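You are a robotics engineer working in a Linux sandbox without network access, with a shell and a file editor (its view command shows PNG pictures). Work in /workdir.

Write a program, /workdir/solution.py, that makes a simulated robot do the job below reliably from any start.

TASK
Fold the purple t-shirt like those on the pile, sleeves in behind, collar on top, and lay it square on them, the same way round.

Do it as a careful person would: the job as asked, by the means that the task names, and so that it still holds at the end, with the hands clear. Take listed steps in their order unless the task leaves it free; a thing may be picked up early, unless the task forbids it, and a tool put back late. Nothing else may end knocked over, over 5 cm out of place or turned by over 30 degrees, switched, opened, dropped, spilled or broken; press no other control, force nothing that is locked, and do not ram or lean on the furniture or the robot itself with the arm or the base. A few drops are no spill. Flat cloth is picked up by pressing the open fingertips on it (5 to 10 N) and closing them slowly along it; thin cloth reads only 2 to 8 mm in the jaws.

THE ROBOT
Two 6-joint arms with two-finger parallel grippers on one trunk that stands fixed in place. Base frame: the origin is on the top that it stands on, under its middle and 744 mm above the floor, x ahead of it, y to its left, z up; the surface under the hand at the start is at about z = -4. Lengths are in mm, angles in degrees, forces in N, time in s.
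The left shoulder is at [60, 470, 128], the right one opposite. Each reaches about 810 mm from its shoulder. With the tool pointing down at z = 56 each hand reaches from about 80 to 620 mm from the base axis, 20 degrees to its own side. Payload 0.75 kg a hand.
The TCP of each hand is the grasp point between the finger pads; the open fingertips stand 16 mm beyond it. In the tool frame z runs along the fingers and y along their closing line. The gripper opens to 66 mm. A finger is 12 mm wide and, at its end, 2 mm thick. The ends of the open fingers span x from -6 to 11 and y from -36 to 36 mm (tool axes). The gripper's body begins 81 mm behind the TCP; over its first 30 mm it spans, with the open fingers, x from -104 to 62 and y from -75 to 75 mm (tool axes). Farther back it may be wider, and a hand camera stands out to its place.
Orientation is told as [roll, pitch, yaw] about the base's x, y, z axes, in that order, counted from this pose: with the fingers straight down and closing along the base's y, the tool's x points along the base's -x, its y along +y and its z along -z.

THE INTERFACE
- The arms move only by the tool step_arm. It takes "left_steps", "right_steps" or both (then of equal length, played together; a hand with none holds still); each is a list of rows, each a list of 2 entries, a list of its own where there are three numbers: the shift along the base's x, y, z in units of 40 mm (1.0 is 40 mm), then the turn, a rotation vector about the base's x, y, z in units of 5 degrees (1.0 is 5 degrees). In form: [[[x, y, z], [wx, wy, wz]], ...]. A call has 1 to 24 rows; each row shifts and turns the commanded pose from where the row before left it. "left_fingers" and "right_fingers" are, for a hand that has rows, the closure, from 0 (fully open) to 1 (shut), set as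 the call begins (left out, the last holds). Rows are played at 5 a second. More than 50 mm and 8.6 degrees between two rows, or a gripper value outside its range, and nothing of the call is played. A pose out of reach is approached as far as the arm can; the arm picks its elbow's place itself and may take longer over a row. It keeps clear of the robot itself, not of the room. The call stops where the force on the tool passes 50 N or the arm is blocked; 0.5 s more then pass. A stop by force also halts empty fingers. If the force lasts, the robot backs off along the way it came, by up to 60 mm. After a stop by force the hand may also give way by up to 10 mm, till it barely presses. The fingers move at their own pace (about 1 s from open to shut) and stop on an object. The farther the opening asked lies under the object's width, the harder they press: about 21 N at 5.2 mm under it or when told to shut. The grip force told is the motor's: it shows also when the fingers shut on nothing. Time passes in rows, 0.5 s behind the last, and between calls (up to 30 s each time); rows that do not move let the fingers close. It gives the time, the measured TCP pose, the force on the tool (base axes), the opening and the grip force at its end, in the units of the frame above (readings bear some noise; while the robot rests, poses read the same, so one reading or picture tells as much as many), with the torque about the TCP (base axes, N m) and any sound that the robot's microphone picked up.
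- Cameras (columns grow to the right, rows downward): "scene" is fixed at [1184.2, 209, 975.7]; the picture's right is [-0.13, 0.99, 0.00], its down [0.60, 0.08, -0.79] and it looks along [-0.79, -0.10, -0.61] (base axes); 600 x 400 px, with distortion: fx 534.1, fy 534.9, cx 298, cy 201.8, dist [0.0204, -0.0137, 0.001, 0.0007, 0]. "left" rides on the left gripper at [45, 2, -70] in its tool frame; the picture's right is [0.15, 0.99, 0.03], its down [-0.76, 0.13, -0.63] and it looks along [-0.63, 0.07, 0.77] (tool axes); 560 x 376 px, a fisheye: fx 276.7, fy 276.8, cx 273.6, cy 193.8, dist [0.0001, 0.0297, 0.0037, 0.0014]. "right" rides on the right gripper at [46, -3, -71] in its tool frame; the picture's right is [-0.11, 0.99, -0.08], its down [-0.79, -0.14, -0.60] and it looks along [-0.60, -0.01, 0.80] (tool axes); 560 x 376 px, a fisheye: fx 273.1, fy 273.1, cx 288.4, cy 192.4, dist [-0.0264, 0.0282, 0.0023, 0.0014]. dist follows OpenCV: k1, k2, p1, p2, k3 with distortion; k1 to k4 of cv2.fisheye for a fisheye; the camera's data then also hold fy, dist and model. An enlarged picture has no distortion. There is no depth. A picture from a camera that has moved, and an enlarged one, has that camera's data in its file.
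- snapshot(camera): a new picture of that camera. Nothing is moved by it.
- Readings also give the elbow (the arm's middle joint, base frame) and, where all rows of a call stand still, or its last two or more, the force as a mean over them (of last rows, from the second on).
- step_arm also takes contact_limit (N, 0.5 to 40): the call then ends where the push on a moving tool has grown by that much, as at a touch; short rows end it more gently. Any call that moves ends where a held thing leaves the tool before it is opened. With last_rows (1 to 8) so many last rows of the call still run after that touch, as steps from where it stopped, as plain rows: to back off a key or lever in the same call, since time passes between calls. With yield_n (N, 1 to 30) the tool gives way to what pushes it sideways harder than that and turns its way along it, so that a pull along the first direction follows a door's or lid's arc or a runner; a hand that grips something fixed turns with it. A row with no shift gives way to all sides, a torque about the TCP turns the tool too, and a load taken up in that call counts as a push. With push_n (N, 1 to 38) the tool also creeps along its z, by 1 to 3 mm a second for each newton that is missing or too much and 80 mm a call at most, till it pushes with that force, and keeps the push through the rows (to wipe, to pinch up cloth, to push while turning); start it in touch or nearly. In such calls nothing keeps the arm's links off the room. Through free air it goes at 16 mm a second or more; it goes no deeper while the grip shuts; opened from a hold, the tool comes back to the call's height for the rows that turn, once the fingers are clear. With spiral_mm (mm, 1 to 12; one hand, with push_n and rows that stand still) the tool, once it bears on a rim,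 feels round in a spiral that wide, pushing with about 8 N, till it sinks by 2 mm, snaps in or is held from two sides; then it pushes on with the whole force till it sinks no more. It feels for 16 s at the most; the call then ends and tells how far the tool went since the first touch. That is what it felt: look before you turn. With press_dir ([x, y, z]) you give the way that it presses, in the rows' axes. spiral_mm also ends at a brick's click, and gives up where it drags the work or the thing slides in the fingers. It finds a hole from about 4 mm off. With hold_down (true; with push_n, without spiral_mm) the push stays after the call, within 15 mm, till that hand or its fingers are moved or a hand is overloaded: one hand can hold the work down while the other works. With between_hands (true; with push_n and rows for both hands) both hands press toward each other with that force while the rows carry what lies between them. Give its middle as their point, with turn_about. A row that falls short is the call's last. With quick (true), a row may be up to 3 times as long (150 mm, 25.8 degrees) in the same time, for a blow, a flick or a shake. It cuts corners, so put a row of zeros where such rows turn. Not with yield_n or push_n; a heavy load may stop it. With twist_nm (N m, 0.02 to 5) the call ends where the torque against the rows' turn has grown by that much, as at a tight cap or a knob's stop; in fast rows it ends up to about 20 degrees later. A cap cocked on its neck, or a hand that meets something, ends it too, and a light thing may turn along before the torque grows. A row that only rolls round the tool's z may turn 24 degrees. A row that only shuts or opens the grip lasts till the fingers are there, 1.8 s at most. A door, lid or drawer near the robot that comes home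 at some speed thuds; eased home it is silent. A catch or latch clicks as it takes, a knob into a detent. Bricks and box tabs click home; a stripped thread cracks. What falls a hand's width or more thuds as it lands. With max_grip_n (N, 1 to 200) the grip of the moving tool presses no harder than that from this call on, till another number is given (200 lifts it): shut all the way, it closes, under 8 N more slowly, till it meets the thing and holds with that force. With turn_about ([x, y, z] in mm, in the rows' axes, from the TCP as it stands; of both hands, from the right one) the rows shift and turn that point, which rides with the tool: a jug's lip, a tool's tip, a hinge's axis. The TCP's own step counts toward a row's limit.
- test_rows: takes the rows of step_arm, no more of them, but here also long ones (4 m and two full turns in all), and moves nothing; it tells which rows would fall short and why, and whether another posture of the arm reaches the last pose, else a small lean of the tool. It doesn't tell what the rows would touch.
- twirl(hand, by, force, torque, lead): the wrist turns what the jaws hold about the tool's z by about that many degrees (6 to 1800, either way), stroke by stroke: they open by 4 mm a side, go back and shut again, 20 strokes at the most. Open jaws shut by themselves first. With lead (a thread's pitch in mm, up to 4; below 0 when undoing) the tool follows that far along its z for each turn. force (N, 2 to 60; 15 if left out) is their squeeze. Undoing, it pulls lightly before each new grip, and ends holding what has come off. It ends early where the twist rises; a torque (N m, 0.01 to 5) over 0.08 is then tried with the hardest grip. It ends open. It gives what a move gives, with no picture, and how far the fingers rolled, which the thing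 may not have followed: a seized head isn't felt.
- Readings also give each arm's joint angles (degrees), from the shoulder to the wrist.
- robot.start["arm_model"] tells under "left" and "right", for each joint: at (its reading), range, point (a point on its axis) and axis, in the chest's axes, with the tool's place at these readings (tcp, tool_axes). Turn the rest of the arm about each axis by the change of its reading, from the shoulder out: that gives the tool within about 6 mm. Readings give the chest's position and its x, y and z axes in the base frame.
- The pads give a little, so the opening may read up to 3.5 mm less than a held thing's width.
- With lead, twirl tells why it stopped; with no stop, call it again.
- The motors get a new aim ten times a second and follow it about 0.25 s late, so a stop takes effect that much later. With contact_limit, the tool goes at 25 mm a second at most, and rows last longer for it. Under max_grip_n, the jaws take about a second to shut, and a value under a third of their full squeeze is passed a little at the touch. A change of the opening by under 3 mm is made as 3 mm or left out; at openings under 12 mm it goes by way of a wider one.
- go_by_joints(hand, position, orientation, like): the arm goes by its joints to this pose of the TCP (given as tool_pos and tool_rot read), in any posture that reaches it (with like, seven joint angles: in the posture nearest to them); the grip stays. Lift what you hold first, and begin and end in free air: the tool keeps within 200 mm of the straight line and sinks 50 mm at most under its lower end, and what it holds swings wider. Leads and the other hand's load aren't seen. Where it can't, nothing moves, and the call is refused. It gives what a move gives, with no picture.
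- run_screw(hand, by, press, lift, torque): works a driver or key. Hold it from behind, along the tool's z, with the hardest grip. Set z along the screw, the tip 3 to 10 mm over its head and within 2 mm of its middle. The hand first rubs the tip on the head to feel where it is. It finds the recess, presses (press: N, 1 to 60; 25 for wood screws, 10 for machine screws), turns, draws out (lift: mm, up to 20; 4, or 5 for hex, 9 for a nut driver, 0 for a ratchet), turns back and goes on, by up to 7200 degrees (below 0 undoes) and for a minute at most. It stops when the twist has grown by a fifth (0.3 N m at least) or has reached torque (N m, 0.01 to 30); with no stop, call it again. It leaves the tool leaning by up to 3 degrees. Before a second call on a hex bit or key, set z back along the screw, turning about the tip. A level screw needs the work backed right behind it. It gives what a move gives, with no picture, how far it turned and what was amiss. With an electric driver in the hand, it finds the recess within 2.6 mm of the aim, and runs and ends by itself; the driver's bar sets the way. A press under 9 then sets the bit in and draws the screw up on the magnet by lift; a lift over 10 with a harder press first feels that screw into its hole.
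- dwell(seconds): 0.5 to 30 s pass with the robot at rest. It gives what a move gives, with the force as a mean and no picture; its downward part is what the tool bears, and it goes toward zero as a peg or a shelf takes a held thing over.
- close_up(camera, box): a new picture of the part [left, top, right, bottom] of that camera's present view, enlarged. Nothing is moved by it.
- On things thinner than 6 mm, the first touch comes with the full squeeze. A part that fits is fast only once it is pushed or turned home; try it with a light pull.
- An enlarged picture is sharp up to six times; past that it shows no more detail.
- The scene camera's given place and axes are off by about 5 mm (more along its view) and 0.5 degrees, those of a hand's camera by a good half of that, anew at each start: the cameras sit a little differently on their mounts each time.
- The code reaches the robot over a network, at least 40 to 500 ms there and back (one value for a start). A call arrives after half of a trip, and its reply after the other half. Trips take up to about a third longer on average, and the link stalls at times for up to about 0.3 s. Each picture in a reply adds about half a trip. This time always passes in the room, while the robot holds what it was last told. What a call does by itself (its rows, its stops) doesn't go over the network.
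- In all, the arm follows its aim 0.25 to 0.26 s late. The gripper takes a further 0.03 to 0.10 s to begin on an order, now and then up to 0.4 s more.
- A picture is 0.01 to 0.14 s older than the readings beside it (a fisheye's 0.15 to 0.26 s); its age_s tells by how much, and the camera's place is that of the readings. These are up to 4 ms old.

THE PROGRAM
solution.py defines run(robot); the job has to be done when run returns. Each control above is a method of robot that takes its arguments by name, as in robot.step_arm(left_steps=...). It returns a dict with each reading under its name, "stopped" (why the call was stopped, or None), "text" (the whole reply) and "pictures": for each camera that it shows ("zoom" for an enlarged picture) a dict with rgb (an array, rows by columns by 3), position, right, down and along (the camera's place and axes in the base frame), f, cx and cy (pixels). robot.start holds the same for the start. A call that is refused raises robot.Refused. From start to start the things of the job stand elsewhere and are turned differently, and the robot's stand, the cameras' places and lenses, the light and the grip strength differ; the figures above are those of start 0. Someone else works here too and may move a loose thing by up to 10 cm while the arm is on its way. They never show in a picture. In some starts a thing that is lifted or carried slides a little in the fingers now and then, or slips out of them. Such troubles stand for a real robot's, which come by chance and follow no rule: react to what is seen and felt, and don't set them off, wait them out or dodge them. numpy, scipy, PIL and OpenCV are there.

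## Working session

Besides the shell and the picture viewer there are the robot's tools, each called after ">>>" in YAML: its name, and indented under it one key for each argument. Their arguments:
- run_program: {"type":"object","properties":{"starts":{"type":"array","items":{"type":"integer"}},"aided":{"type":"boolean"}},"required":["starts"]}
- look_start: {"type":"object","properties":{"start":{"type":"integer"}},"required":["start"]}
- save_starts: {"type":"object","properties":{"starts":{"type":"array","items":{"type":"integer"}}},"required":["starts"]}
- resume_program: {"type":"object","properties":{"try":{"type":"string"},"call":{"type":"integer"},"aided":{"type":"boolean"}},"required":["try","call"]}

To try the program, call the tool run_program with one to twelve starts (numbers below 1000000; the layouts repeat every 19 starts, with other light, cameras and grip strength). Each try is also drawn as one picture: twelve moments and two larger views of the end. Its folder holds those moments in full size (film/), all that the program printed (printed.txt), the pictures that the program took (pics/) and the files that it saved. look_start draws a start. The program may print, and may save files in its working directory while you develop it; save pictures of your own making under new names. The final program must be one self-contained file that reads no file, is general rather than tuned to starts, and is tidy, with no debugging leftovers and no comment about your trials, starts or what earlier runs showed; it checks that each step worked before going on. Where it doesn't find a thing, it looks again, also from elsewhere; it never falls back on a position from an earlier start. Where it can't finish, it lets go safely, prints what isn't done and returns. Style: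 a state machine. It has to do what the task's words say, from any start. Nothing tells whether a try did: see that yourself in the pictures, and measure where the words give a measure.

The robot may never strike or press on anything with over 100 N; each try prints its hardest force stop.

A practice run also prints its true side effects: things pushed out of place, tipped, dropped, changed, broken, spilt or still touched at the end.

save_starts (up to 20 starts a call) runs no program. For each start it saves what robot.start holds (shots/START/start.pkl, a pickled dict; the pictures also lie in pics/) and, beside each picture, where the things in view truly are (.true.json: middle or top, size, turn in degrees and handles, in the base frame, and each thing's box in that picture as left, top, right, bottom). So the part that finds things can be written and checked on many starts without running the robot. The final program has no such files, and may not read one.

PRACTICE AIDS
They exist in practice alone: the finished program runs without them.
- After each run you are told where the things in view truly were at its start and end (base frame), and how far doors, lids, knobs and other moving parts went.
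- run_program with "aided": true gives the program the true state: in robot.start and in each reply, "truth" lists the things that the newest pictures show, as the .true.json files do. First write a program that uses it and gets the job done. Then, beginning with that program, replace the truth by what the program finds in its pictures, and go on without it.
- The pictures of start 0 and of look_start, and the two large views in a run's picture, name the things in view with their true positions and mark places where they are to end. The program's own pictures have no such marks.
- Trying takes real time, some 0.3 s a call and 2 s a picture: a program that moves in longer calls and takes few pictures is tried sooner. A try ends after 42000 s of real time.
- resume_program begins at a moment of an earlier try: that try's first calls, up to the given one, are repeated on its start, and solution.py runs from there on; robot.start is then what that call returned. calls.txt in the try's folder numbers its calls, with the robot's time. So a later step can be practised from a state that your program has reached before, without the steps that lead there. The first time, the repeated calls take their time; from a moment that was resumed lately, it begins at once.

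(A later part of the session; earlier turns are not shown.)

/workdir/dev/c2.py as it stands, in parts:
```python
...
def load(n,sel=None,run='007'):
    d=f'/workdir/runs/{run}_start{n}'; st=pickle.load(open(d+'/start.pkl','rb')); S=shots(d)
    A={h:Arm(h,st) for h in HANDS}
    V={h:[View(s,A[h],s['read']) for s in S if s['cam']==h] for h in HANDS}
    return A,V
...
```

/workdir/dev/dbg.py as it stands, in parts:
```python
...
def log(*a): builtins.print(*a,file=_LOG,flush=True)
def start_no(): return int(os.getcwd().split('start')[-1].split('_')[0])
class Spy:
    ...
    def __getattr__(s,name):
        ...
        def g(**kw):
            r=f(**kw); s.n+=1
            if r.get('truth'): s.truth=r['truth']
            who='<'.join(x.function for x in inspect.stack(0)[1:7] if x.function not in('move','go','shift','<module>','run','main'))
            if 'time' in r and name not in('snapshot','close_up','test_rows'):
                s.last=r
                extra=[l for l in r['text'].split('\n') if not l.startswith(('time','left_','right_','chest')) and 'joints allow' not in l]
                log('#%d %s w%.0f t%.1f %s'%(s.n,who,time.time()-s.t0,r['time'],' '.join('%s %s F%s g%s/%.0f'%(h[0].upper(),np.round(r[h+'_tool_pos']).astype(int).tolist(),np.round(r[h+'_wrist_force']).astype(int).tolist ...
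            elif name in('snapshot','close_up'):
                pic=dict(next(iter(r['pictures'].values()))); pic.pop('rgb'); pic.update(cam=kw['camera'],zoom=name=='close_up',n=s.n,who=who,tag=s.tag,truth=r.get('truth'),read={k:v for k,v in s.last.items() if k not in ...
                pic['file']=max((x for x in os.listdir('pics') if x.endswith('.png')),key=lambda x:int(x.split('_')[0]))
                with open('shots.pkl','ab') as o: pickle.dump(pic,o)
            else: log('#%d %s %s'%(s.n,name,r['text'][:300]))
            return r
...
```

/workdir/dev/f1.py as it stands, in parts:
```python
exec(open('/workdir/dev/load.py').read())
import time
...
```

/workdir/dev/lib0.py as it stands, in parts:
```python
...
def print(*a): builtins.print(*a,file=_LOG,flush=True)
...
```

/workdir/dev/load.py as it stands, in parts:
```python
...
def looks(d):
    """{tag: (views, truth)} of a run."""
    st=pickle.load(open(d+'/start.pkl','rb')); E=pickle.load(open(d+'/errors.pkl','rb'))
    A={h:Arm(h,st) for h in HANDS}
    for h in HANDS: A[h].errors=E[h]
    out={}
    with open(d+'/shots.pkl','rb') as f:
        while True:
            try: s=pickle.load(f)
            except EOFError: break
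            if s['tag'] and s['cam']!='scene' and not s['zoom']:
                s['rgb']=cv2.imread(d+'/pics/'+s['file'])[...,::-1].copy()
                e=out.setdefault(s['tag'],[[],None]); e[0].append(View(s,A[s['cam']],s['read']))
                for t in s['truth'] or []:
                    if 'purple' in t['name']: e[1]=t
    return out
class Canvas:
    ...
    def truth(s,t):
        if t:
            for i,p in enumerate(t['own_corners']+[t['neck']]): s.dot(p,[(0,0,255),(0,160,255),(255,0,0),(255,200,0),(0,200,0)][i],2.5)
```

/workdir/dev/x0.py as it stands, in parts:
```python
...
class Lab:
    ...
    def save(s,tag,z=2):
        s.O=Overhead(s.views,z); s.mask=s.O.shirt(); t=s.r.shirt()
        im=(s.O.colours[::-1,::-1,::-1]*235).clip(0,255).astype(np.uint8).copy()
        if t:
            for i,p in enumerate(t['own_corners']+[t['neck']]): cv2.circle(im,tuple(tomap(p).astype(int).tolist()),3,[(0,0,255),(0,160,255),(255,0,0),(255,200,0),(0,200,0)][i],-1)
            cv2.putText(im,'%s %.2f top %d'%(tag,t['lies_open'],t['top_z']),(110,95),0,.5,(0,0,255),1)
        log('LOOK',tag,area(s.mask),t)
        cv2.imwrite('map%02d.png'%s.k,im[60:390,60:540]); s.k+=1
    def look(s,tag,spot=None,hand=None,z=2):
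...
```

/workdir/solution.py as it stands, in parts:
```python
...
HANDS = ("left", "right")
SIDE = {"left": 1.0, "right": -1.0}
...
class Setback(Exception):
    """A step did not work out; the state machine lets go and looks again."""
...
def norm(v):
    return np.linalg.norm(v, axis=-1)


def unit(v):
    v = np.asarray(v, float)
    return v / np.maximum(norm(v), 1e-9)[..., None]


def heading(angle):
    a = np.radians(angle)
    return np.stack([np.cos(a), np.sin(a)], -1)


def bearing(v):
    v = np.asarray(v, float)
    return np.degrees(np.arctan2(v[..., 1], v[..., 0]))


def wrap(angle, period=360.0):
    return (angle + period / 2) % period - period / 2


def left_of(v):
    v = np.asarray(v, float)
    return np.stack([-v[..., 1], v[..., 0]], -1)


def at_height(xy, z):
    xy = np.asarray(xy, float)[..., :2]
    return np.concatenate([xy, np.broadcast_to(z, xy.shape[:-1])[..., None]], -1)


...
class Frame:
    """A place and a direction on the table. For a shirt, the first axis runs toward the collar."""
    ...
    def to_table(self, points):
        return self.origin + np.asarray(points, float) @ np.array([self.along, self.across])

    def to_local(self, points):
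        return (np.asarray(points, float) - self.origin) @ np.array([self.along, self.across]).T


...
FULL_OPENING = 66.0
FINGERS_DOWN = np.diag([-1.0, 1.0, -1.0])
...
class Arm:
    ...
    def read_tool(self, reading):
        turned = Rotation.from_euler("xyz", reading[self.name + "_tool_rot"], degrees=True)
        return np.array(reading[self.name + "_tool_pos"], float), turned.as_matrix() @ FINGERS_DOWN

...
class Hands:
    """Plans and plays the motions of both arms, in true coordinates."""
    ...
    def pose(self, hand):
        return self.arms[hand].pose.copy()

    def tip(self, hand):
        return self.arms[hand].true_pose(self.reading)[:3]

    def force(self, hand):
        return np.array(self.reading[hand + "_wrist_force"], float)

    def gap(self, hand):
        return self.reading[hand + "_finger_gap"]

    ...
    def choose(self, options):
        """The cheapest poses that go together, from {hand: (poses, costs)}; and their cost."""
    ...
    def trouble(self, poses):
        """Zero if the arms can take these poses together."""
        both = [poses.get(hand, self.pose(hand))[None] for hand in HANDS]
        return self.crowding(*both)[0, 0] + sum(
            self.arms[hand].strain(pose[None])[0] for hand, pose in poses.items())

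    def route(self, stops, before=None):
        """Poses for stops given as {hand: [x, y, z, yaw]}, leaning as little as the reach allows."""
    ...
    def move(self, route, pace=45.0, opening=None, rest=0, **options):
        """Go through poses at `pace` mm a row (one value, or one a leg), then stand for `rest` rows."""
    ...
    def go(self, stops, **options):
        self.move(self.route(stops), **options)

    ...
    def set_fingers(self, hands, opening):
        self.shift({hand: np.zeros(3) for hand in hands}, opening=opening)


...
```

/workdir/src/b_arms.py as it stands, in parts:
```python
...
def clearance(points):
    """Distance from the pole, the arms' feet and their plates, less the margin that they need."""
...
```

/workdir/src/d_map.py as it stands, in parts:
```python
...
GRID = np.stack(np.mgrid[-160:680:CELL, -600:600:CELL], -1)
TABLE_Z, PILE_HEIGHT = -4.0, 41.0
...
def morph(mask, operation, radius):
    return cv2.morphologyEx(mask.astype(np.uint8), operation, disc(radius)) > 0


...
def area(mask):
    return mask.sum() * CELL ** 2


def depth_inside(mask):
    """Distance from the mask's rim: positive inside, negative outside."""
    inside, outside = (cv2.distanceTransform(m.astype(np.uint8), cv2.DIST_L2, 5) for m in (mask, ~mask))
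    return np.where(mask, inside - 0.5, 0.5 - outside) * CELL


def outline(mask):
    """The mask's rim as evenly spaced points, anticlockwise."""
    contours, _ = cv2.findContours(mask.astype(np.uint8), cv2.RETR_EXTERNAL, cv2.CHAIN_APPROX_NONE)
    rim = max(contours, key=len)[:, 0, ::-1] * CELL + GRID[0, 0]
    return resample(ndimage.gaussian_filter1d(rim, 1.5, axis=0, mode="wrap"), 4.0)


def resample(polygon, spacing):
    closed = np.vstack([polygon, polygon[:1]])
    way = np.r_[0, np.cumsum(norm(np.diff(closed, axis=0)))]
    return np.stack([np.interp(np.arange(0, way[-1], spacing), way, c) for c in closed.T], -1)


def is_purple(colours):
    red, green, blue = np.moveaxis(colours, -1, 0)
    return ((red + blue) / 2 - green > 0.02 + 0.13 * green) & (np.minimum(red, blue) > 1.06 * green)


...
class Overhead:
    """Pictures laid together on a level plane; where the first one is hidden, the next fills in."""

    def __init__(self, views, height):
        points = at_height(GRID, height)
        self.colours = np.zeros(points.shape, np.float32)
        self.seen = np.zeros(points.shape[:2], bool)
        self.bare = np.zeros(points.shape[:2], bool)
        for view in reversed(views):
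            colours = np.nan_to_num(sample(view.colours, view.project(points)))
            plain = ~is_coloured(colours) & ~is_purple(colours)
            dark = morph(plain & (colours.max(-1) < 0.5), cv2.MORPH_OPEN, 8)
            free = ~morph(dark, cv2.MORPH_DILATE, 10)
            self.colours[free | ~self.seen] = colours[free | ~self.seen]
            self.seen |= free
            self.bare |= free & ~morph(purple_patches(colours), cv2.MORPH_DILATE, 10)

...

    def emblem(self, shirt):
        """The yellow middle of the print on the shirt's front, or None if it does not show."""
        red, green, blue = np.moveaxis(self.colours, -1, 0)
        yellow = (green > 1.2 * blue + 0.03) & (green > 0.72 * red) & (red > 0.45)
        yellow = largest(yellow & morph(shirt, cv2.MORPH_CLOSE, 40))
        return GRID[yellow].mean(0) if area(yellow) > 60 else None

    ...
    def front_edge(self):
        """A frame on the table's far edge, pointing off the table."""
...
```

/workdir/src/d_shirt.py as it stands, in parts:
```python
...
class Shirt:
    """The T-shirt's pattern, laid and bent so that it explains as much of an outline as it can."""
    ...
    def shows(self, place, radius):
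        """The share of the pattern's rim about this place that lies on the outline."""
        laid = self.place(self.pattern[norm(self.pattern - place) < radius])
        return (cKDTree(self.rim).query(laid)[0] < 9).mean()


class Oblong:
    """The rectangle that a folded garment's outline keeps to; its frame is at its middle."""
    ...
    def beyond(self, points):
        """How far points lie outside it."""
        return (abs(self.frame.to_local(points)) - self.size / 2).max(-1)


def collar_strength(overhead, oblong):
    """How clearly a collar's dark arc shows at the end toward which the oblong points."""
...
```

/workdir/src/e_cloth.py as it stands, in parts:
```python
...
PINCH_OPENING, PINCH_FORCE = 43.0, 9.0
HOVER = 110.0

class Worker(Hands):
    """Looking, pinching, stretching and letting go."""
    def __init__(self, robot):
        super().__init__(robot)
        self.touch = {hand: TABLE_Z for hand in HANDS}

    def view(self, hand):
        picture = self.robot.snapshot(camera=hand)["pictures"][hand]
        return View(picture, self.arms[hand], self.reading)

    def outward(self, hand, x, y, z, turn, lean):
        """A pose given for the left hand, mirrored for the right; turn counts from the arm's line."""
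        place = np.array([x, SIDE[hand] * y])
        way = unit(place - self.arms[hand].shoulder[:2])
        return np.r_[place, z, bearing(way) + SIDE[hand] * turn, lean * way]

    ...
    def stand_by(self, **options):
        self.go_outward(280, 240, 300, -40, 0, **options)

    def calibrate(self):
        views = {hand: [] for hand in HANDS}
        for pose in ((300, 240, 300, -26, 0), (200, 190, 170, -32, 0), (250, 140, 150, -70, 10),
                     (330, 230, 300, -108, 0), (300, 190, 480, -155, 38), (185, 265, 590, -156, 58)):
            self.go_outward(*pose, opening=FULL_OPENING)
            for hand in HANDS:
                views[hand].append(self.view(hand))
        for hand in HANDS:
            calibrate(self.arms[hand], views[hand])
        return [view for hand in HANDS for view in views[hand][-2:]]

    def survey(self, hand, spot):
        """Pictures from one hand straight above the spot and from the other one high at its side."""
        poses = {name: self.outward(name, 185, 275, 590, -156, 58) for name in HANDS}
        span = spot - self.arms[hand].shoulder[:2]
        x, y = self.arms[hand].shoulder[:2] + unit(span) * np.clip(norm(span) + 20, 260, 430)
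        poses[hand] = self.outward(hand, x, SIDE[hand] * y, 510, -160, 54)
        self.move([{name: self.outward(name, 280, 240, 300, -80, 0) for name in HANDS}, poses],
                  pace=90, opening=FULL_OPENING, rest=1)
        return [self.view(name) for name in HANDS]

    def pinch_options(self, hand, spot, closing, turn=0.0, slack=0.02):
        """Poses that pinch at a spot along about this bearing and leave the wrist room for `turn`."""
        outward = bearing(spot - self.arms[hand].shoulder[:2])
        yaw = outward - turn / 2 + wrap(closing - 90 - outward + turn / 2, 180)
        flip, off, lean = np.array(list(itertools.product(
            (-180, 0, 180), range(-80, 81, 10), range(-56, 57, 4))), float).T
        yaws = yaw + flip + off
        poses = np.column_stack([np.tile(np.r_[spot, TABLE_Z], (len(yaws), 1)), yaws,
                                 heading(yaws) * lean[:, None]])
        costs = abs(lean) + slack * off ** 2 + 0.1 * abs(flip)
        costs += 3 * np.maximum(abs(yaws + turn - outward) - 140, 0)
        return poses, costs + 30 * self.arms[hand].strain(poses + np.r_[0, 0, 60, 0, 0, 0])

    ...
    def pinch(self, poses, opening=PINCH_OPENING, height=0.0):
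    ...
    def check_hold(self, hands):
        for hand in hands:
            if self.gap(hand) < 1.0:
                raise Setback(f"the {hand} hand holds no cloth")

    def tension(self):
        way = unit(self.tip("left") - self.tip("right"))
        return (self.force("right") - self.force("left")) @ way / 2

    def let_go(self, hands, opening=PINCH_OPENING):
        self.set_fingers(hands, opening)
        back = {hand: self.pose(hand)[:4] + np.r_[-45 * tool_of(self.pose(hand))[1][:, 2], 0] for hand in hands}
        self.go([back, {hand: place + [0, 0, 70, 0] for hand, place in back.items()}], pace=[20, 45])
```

View /workdir/m.png

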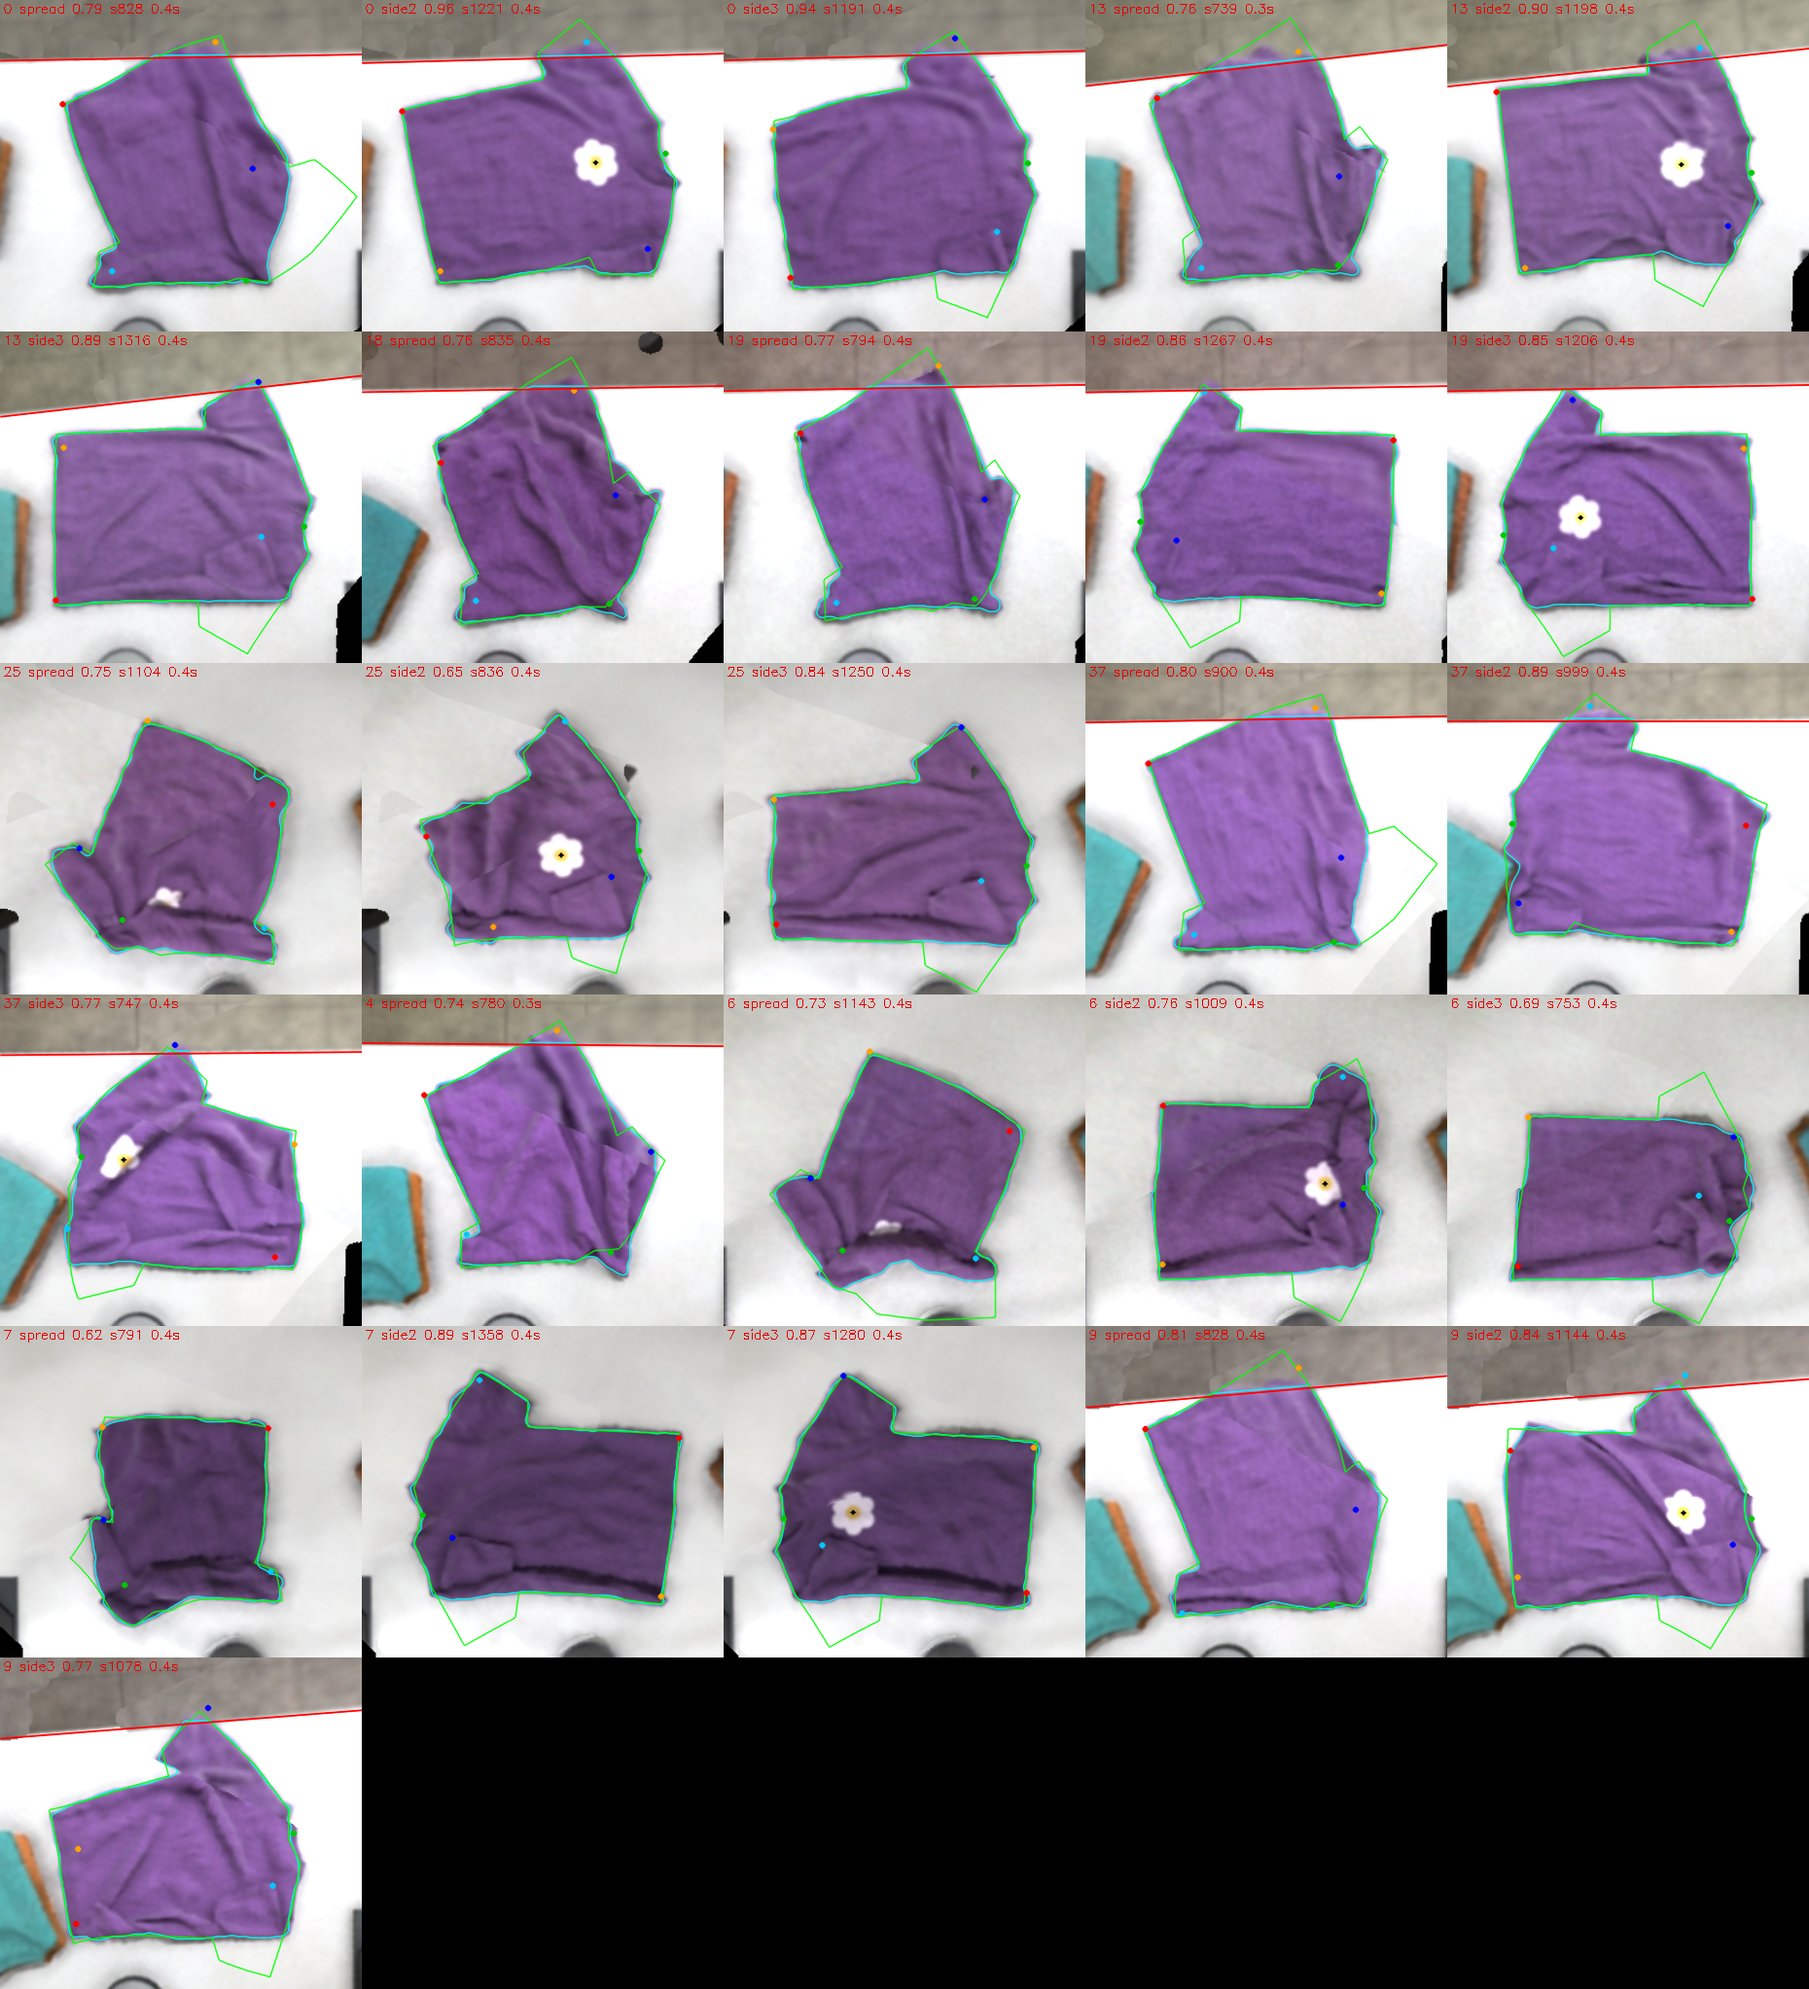

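```bash
cd /workdir; python - <<'EOF'
s=open('src/e_cloth.py').read()
a=s.index('    def survey'); b=s.index('    def pinch_options')
s=s[:a]+'''    def survey(self, spots):
        """A picture from each hand, taken as steeply above its spot as the arms allow."""
        for farthest in (430, 390, 350, 310, 260):
            poses = {}
            for hand, spot in spots.items():
                shoulder = self.arms[hand].shoulder[:2]
                x, y = shoulder + unit(spot - shoulder) * np.clip(norm(spot - shoulder) + 10, 260, farthest)
                poses[hand] = self.outward(hand, x, SIDE[hand] * y, 515, -160, 57)
            if not self.trouble(poses):
                break
        self.move([{hand: self.outward(hand, 280, 250, 300, -80, 0) for hand in HANDS}, poses],
                  pace=90, opening=FULL_OPENING, rest=1)
        return {hand: self.view(hand) for hand in HANDS}

'''+s[b:]
s=s.replace("return [view for hand in HANDS for view in views[hand][-2:]]","return [views[hand][index] for index in (-1, -2) for hand in HANDS]")
a=s.index('    def tension'); b=s.index('    def let_go')
s=s[:a]+'''    def tension(self):
        """The pull between the hands, from the force across each arm, where friction is least."""
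        way = unit((self.tip("left") - self.tip("right"))[:2])
        pull = share = 0.0
        for hand in HANDS:
            across = left_of(unit((self.tip(hand) - self.arms[hand].shoulder)[:2]))
            pull -= SIDE[hand] * (self.force(hand)[:2] @ across) * (way @ across)
            share += (way @ across) ** 2
        return pull / share

    def pair(self, middle, height, angle, width):
        """A stop for two hands that hold the cloth; the angle is that from the right to the left."""
        return {hand: np.r_[middle + SIDE[hand] * heading(angle) * width / 2, height,
                            angle + self.twist[hand]] for hand in HANDS}

    def lift_pair(self, middle, height, angle):
        """Raise what both hands hold and turn it to this angle; gives the hands' distance."""
        left, right = (self.pose(hand)[:2] for hand in HANDS)
        width, first = norm(left - right), angle + wrap(bearing(left - right) - angle)
        self.twist = {hand: self.pose(hand)[3] - first for hand in HANDS}
        start = (left + right) / 2
        self.go([self.pair(start + (middle - start) * min(1, 1.5 * part), 100 + (height - 100) * part,
                           first + (angle - first) * part, width - 10) for part in np.linspace(0, 1, 5)],
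                pace=[25, 45, 45, 45, 45])
        self.check_hold(HANDS)
        return width - 10

    def stretch(self, middle, height, angle, width, widest):
        """Part the hands till the cloth between them is taut; gives their distance then."""
        slack = 2.5
        while width < widest:
            width += 14
            self.go([self.pair(middle, height, angle, width)])
            if self.tension() > slack + TAUT:
                break
            slack = min(slack + 0.5, self.tension())
        self.check_hold(HANDS)
        return norm(self.tip("left") - self.tip("right"))

'''+s[b:]
s=s.replace("HOVER = 110.0","HOVER, TAUT = 110.0, 3.5").replace("        self.touch = {hand: TABLE_Z for hand in HANDS}\n","        self.touch = {hand: TABLE_Z for hand in HANDS}\n        self.twist = {}\n")
open('src/e_cloth.py','w').write(s)
s=open('src/d_map.py').read()
s=s.replace('''    def emblem(self''','''    def print_area(self, shirt):
        return area(morph(shirt & ~is_purple(self.colours) & (self.colours.max(-1) > 0.6), cv2.MORPH_OPEN, 4))

    def emblem(self''')
open('src/d_map.py','w').write(s)
s=open('dev/dbg.py').read()
s=s.replace("np.round(r[h+'_wrist_force']).astype(int).tolist()","list(r[h+'_wrist_force'])").replace("inspect.stack(0)[1:7]","inspect.stack(0)[1:6]")
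open('dev/dbg.py','w').write(s)
EOF
cat > src/f_job.py <<'EOF'
# ----------------------------------------------------------------- the job

def nearest_on(mask, point):
    points = GRID[mask]
    if not len(points):
        raise Setback("no place to pinch the shirt")
    return points[norm(points - point).argmin()]


class Job:
    """The states of the job. Each one acts or looks, and names the state that follows."""

    def __init__(self, robot):
        self.hands = Worker(robot)

    # ---- seeing

    def prepare(self):
        views = self.hands.calibrate()
        overhead = Overhead(views, TABLE_Z)
        self.edge = overhead.front_edge()
        self.mask = overhead.shirt()
        self.pile = Oblong(Overhead(views, TABLE_Z + PILE_HEIGHT - 7).pile(self.edge))
        self.pile_hand, self.free_hand = HANDS if self.pile.frame.origin[1] > 0 else HANDS[::-1]
        return "inspect"

    def look(self):
        views = self.hands.survey({self.free_hand: GRID[self.mask].mean(0),
                                   self.pile_hand: self.pile.frame.origin})
        self.views = [views[self.free_hand], views[self.pile_hand]]
        self.overhead = Overhead(self.views, TABLE_Z + 4)
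        self.mask = self.overhead.shirt()
        self.face_up = self.overhead.print_area(self.mask) > 250
        self.find_pile(self.views[::-1])
        self.hands.stand_by()

    def find_pile(self, views):
        overhead = Overhead(views, TABLE_Z + PILE_HEIGHT - 7)
        mask = overhead.pile(self.edge)
        pile = Oblong(mask)
        self.pile = max(pile, Oblong(mask, pile.frame.angle + 180),
                        key=lambda oblong: collar_strength(overhead, oblong))
        self.size = self.pile.size + [13, 7]

    def pinchable(self, inset):
        return ((depth_inside(self.mask) > inset) & (self.edge.to_local(GRID)[..., 0] < -22)
                & (clearance(at_height(GRID, 10.0)) > 25) & (self.pile.beyond(GRID) > 35))

    # ---- planning

    def site(self, length, depth):
        """Where to lay the held edge of a cloth; the frame points to where the rest of it lies."""
        plan = np.stack(np.meshgrid(np.linspace(0, depth, 9), np.linspace(-0.5, 0.5, 11) * length), -1)
        best = np.inf, None
        for x, y, angle in itertools.product(range(75, 200, 10), range(-180, 181, 10), range(-15, 16, 5)):
            frame = Frame([x, y], angle)
            points = frame.to_table(plan)
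            cost = (10 * max(0, 42 - self.pile.beyond(points).min())
                    + 10 * max(0, 78 - norm(points).min())
                    + 5 * max(0, 15 - clearance(at_height(points[[0, -1], 0], 10.0)).min())
                    + np.clip(self.edge.to_local(points[:, -1])[:, 0] + 10, 0, None).mean()
                    + 0.3 * abs(y) + 0.3 * abs(x - 115) + 1.5 * abs(angle))
            if cost < best[0]:
                best = cost, frame
        return best[1]

    def pair_poses(self, spots, site, closings=None, slack=0.02):
        line = bearing(spots["left"] - spots["right"])
        turn = wrap(site.angle + 90 - line)
        poses, cost = self.hands.choose({hand: self.hands.pinch_options(
            hand, spots[hand], closings[hand] if closings else line + 90, turn, slack) for hand in HANDS})
        return poses, cost + 0.2 * abs(turn) + 4 * max(0, abs(turn) - 120)

    def lay_out(self, poses, site, drop, widest, anchor=None):
        """Pinch, lift and stretch the shirt, and draw it onto the table toward the robot."""
        hands, angle = self.hands, site.angle + 90
        hands.pinch(poses)
        station = np.array([320, site.origin[1] / 2])
        width = hands.lift_pair(station, drop + 45, angle)
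        width = hands.stretch(station, drop + 45, angle, width, widest)
        aside = 0 if anchor is None else SIDE[anchor] * (195 - width / 2)
        far = min(self.edge.origin[0] + 110, 585) - site.origin[0] - 200 * abs(site.along[1])
        path = [(far, drop + 10), (max(far - 0.9 * drop - 20, 40), 50), (0, TABLE_Z + 2)]
        hands.go([hands.pair(site.to_table([ahead, aside]) * [1, 1 - 0.5 * z / drop], z, angle, width)
                  for ahead, z in path], pace=[45, 35, 22])
        hands.let_go(HANDS)

    # ---- opening the shirt out

    def inspect(self):
        self.look()
        if area(self.mask) < 0.5 * FLAT_AREA:
            return "spread"
        self.shirt = shirt = Shirt(self.mask, self.overhead.emblem(self.mask), self.edge)
        if shirt.score < 550:
            return "spread"
        self.far = np.sign(shirt.frame.across[0])
        length = norm(shirt.place([410, 89 * self.far]) - shirt.place([0, 89 * self.far]))
        if (self.face_up and shirt.score > 1000 and length > 385
                and shirt.frame.along[1] * SIDE[self.free_hand] > 0.8):
            return "fold_first_side"
        return "lay_sideways"

    def spread(self):
        rim, middle = outline(self.mask), GRID[self.mask].mean(0)
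        apart = norm(rim[:, None] - rim)
        ends = sorted(rim[list(np.unravel_index(apart.argmax(), apart.shape))], key=lambda end: -end[1])
        pinchable = self.pinchable(9)
        spots = {hand: nearest_on(pinchable, end + 18 * unit(middle - end)) for hand, end in zip(HANDS, ends)}
        site = self.site(400, 440)
        poses, _ = self.pair_poses(spots, site, {hand: bearing(middle - spots[hand]) + 90 for hand in HANDS})
        self.lay_out(poses, site, 440, 480)
        return "inspect"

    def lay_sideways(self):
        shirt, site, pinchable = self.shirt, self.site(430, 380), self.pinchable(12)
        plans = []
        for side, (hem_hand, top_hand) in itertools.product((1, -1), (HANDS, HANDS[::-1])):
            places = np.array([[14, 136 * side], [345, 195 * side]])
            wanted = shirt.place(places)
            found = np.array([nearest_on(pinchable, point) for point in wanted])
            poses, cost = self.pair_poses({hem_hand: found[0], top_hand: found[1]}, site)
            turned_over = side == SIDE[hem_hand]
            cost += (2 * norm(found - wanted).sum() + 150 * (1 - shirt.shows(places[0], 70))
                     + 60 * (turned_over == self.face_up) + 400 * (top_hand != self.free_hand))
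            plans.append((cost, poses, hem_hand))
        _, poses, hem_hand = min(plans, key=lambda plan: plan[0])
        self.lay_out(poses, site, 385, 420, hem_hand)
        return "inspect"

    # ---- folding

    def fold_first_side(self):
        site, pinchable = self.site(430, 340), self.pinchable(13)
        line = self.far * self.size[1] / 2
        hem, top = (nearest_on(pinchable, point) for point in self.shirt.place([[12, line], [396, line]]))
        poses, _ = self.pair_poses({self.pile_hand: hem, self.free_hand: top}, site, slack=0.1)
        self.lay_out(poses, site, 335, 415, self.pile_hand)
        return "check_first_side"

    def check_first_side(self):
        self.look()
        half = self.size[1] / 2
        pattern = PATTERN * [1, self.far]
        pattern = resample(np.maximum(pattern, [0, -half]) * [1, self.far], 4.0)
        angles = 90 * SIDE[self.free_hand] + np.arange(-30, 31, 10)
        self.shirt = Shirt(self.mask, None, self.edge, angles, pattern)
        return "fold_second_side" if self.shirt.score > 1000 and not self.face_up else "inspect"

    def swing(self, targets, rise, height, opening):
        """Carry pinched places over in an arc, and put them down."""
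        hands = self.hands
        starts = {hand: hands.pose(hand) for hand in targets}
        stops = []
        for angle in np.radians(np.linspace(30, 180, 7)):
            part, stop = (1 - np.cos(angle)) / 2, {}
            for hand, start in starts.items():
                way = targets[hand] - start[:2]
                stop[hand] = np.r_[start[:2] + part * way,
                                   TABLE_Z + height + rise * np.sin(angle) * norm(way) / 2, start[3]]
            stops.append(stop)
        hands.go(stops, pace=28)
        hands.check_hold(targets)
        hands.let_go(targets, opening)

    def fold_second_side(self):
        shirt, half, pinchable = self.shirt, self.size[1] / 2, self.pinchable(12)
        folded = shirt.place([[along, -self.far * half] for along in range(20, 400, 20)])
        line = Frame(folded.mean(0), bearing(folded[10:].mean(0) - folded[:9].mean(0)))
        spots, targets = {}, {}
        for hand, place in ((self.pile_hand, [16, 138]), (self.free_hand, [318, 215])):
            spots[hand] = nearest_on(pinchable, shirt.place(np.multiply(place, [1, self.far])))
            along, across = line.to_local(spots[hand])
            targets[hand] = line.to_table([along, self.far * 4 * half - across])
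        poses, _ = self.hands.choose({hand: self.hands.pinch_options(hand, spots[hand], line.angle + 90, slack=0.1)
                                      for hand in HANDS})
        self.hands.pinch(poses, VARIANT["opening"])
        self.swing(targets, 0.8, 10, VARIANT["opening"])
        return "check_strip"

    def check_strip(self):
        self.look()
        self.strip = Oblong(self.mask, self.shirt.frame.angle)
        return "halve"

    def halve(self):
        frame, (length, width) = self.strip.frame, self.strip.size
        top = frame.to_local(self.strip.rim)[:, 0].max()
        crease = top - self.size[0] + 8
        asides = {self.free_hand: 0}
        if VARIANT["two"]:
            asides = {self.free_hand: self.far * (width / 2 - 24), self.pile_hand: -self.far * (width / 2 - 24)}
        along = 15 - length / 2
        poses, _ = self.hands.choose({hand: self.hands.pinch_options(
            hand, frame.to_table([along, aside]), frame.angle + VARIANT["closing"], slack=0.1) for hand, aside in asides.items()})
        self.hands.pinch(poses, 38)
        self.swing({hand: frame.to_table([2 * crease - along, aside]) for hand, aside in asides.items()},
                   0.75, 22, 34)
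        return "check_packet"

    def check_packet(self):
        self.look()
        self.packet = Oblong(self.mask, self.shirt.frame.angle)
        return "stack"

    def stack(self):
        hands, hand, pile = self.hands, self.pile_hand, self.pile.frame
        frame, (length, _) = self.packet.frame, self.packet.size
        inset = VARIANT["inset"]
        turn = wrap(pile.angle + 180 - frame.angle)
        poses, _ = hands.choose({hand: hands.pinch_options(
            hand, frame.to_table([inset - length / 2, 0]), frame.angle, turn, 0.3)})
        hands.pinch(poses, 2 * inset + 10, 4)
        start = hands.pose(hand)
        yaw, top = start[3] + turn, TABLE_Z + PILE_HEIGHT
        drop = self.size[0] - inset
        end = inset - self.pile.size[0] / 2
        hands.go([{hand: np.r_[start[:2] + 25 * frame.along, 90, start[3]]},
                  {hand: np.r_[start[:2] + 90 * frame.along, top + drop + 40, start[3]]}], pace=25)
        hands.go([{hand: np.r_[pile.to_table([end + drop + 15, 0]), top + drop + 40, yaw]}], pace=35, rest=3)
        self.peek()
        hands.go([{hand: np.r_[pile.to_table([end + ahead, 0]), top + z, yaw]}
                  for ahead, z in ((drop, drop), (0.45 * drop, 0.65 * drop), (25, 55), (0, 8))], pace=20)
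        hands.check_hold([hand])
        hands.let_go([hand])
        return "check_stack"

    def check_stack(self):
        views = self.hands.survey({hand: self.pile.frame.origin for hand in HANDS})
        self.views = [views[self.pile_hand], views[self.free_hand]]
        self.overhead = Overhead(self.views, TABLE_Z + PILE_HEIGHT + 10)
        self.mask = self.overhead.shirt()
        return "done"


EOF
cat > dev/x1.py <<'EOF'
def tomap(p): return np.stack([(600-np.asarray(p)[...,1])/2,(680-np.asarray(p)[...,0])/2],-1)-1
def save_map(J,R,tag):
    t=R.shirt(); im=(J.overhead.colours[::-1,::-1,::-1]*250).clip(0,255).astype(np.uint8).copy()
    if t:
        for i,p in enumerate(t['own_corners']+[t['neck']]): cv2.circle(im,tuple(tomap(p).astype(int).tolist()),2,[(0,0,255),(0,160,255),(255,0,0),(255,200,0),(0,200,0)][i],-1)
    cv2.putText(im,tag+(' %.2f top %d'%(t['lies_open'],t['top_z']) if t else ''),(110,95),0,.5,(0,0,255),1)
    log('LOOK',tag,area(J.mask),t and {k:t[k] for k in ('own_corners','neck','top_z','lies_open')})
    cv2.imwrite('map%02d.png'%R.k,im[60:390,60:540])
def spy_on(cls,name,fmt):
    f=getattr(cls,name)
    def g(*a,**k):
        r=f(*a,**k); log('  ',name,fmt(a,r)); return r
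    setattr(cls,name,g)
spy_on(Worker,'tension',lambda a,r:'%.1f at %.0f'%(r,norm(a[0].tip('left')-a[0].tip('right'))))
spy_on(Worker,'pinch',lambda a,r:a[1])
spy_on(Job,'site',lambda a,r:(r.origin,r.angle))
spy_on(Shirt,'__init__',lambda a,r:(round(a[0].score),a[0].frame.angle))
_move=Hands.move
def _m(self,route,**k):
    tr=[round(float(self.trouble(p))) for p in route]
    if max(tr)>0: log('   TROUBLE',tr,route[int(np.argmax(tr))])
    return _move(self,route,**k)
Hands.move=_m
def run(robot):
    R=Spy(robot); J=Job(R); state='prepare'; last=['start']; count={}
    VARIANT.update(variant(start_no())); log(VARIANT)
    pickle.dump({k:v for k,v in robot.start.items()},open('start.pkl','wb'))
    J.peek=lambda: [R.snapshot(camera=c) for c in ('scene',)]
    sv=J.hands.survey
    def survey(*a,**k):
        R.k+=1; R.tag='%02d%s'%(R.k,last[0]); v=sv(*a,**k); R.tag=''; return v
    J.hands.survey=survey
    while state!='done':
        count[state]=count.get(state,0)+1
        if count[state]>LIMIT.get(state,99) or time.time()-R.t0>WALL: log('LIMIT',state); break
        log('STATE',state); k=R.k
        try: nxt=getattr(J,state)()
        except Setback as e:
            log('SETBACK',e); nxt='inspect'; last[0]='setback'
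            H=J.hands
            try:
                hold=[h for h in HANDS if 1<H.gap(h)<30]
                if hold: H.go([{h:np.r_[220,H.pose(h)[1],30,H.pose(h)[3]] for h in hold}])
                H.let_go(HANDS)
            except Setback as e: log('SETBACK2',e); H.set_fingers(HANDS,43)
        else:
            if R.k>k: save_map(J,R,last[0])
            if not state.startswith(('check','inspect','prepare')): last[0]=state
        if state=='prepare':
            pickle.dump({h:J.hands.arms[h].errors for h in HANDS},open('errors.pkl','wb'))
            if robot.start['time']>1: nxt=resume(J)
        state=nxt
VARIANT={}
EOF
cat > dev/e7.py <<'EOF'
STARTS=[0,4,6,18,9,2,20,8,12,14,13,7]
LIMIT={'spread':2,'lay_sideways':3,'fold_first_side':2}; WALL=2300
def variant(n):
    i=STARTS.index(n)
    return dict(opening=[32,43][i%2],two=i%3==0,closing=90 if i%3==0 else 0,inset=[18,26][i//2%2])
EOF
cat src/*.py dev/dbg.py dev/x1.py dev/e7.py > solution.py
python - <<'EOF'
exec(open('/workdir/dev/load.py').read())
import time
# dry run of the planning on recorded pictures, with an ideal arm
d='/workdir/runs/008_start13'; st=pickle.load(open(d+'/start.pkl','rb')); Lk=looks(d)
class R:
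    start=st
    def step_arm(s,**k):
        r=dict(st); r['stopped']=None
        for h in HANDS:
            t,ax=J.hands.arms[h].commanded; r[h+'_tool_pos']=t; r[h+'_tool_rot']=Rotation.from_matrix(ax@FINGERS_DOWN).as_euler('xyz',degrees=True); r[h+'_wrist_force']=[0,0,9]; r[h+'_finger_gap']=4
        return r
J=Job(R()); VARIANT=dict(opening=32,two=True,closing=90,inset=18); J.peek=lambda:0
mv=Hands.move
def m(self,route,**k):
    tr=[round(float(self.trouble(p))) for p in route]
    if max(tr)>0: print('   TROUBLE',tr,route[int(np.argmax(tr))])
    return mv(self,route,**k)
Hands.move=m
J.hands.calibrate=lambda:Lk['spread'][0]
sv=J.hands.survey; J.hands.view=lambda h:Lk[tag][0][HANDS.index(h)]
print(J.prepare())
for tag,s in (('spread','inspect'),('spread','spread'),('spread','lay_sideways'),('side2','inspect'),('side2','fold_first_side'),('side3','check_first_side'),('side3','fold_second_side'),('side3','check_strip'),('side3','halve'),('side3','check_packet'),('side3','stack'),('side3','check_stack')):
    t=time.time(); print(s,getattr(J,s)(),round(time.time()-t,1),J.shirt.score)
EOF
```

```text
inspect
inspect lay_sideways 0.5 740.6554023215837
spread inspect 0.5 740.6554023215837
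   TROUBLE [0, 0, 8] {'left': array([ 85. ,  94.7,  -2. , -90. ,   0. ,   0. ]), 'right': array([  85. , -336.7,   -2. ,   90. ,   -0. ,  -24. ])}
   TROUBLE [8] {'left': array([ 85. ,  94.7,  -2. , -90. ,   0. ,   0. ]), 'right': array([  85. , -336.7,   -2. ,   90. ,   -0. ,  -24. ])}
lay_sideways inspect 0.6 740.6554023215837
inspect fold_first_side 0.5 1212.4200535469795
fold_first_side check_first_side 0.4 1212.4200535469795
check_first_side fold_second_side 0.4 1375.0182699987784
fold_second_side check_strip 0.2 1375.0182699987784
check_strip halve 0.3 1375.0182699987784
   TROUBLE [0, 0, 0, 0, 0, 0, 17] {'right': array([ 418.2, -286.3,   18. ,   94.7,    0. ,    0. ]), 'left': array([ 176.3, -306.2,   18. ,  -85.3,   16.6,  -61.8])}
   TROUBLE [17] {'right': array([ 418.2, -286.3,   18. ,   94.7,    0. ,    0. ]), 'left': array([ 176.3, -306.2,   18. ,  -85.3,   16.6,  -61.8])}
halve check_packet 0.1 1375.0182699987784
check_packet stack 0.3 1375.0182699987784
stack check_stack 0.1 1375.0182699987784
check_stack done 0.1 1375.0182699987784
```

```bash
cd /workdir && ls -la && wc -l src/*.py dev/*.py && ls runs | tail -30
```

```text
total 8080
drwxr-xr-x  8 agent agent    4096 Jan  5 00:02 .
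drwxr-xr-x 22 root  root     4096 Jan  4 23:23 ..
drwxr-xr-x  2 agent agent    4096 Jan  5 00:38 dev
-rw-r--r--  1 agent agent 3423928 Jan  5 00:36 m.png
-rw-r--r--  1 agent agent 1527271 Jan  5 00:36 m1.png
-rw-r--r--  1 agent agent 3228888 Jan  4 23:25 m2.png
drwxr-xr-x  2 agent agent    4096 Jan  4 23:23 pics
drwxr-xr-x 55 agent agent    4096 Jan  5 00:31 runs
drwxr-xr-x 29 agent agent    4096 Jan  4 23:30 shots
-rw-r--r--  1 agent agent   53766 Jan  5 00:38 solution.py
drwxr-xr-x  2 agent agent    4096 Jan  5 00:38 src
drwxr-xr-x  3 agent agent    4096 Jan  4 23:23 start0
   81 src/a_geometry.py
  243 src/b_arms.py
   92 src/c_camera.py
  122 src/d_map.py
  127 src/d_shirt.py
  136 src/e_cloth.py
  235 src/f_job.py
   21 dev/c2.py
   21 dev/c3.py
   16 dev/c4.py
   66 dev/cal1.py
   28 dev/dbg.py
   17 dev/e1.py
   48 dev/e2.py
   47 dev/e3.py
   12 dev/e4.py
   26 dev/e5.py
   26 dev/e6.py
    5 dev/e7.py
   12 dev/f1.py
   13 dev/f2.py
   20 dev/geo.py
   11 dev/grips.py
   85 dev/lib0.py
   18 dev/lib1.py
   44 dev/load.py
   11 dev/maps.py
   11 dev/mont.py
    9 dev/tab.py
   20 dev/v1.py
   19 dev/v2.py
   52 dev/x0.py
   53 dev/x1.py
 1747 total
006_start25
006_start37
006_start4
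006_start6
006_start7
006_start9
007_start1
007_start12
007_start15
007_start19
007_start2
007_start5
007_start7
007_start8
008_start0
008_start13
008_start18
008_start19
008_start20
008_start23
008_start25
008_start37
008_start4
008_start6
008_start7
008_start9
009_start0
009_start2
009_start4
009_start6
```

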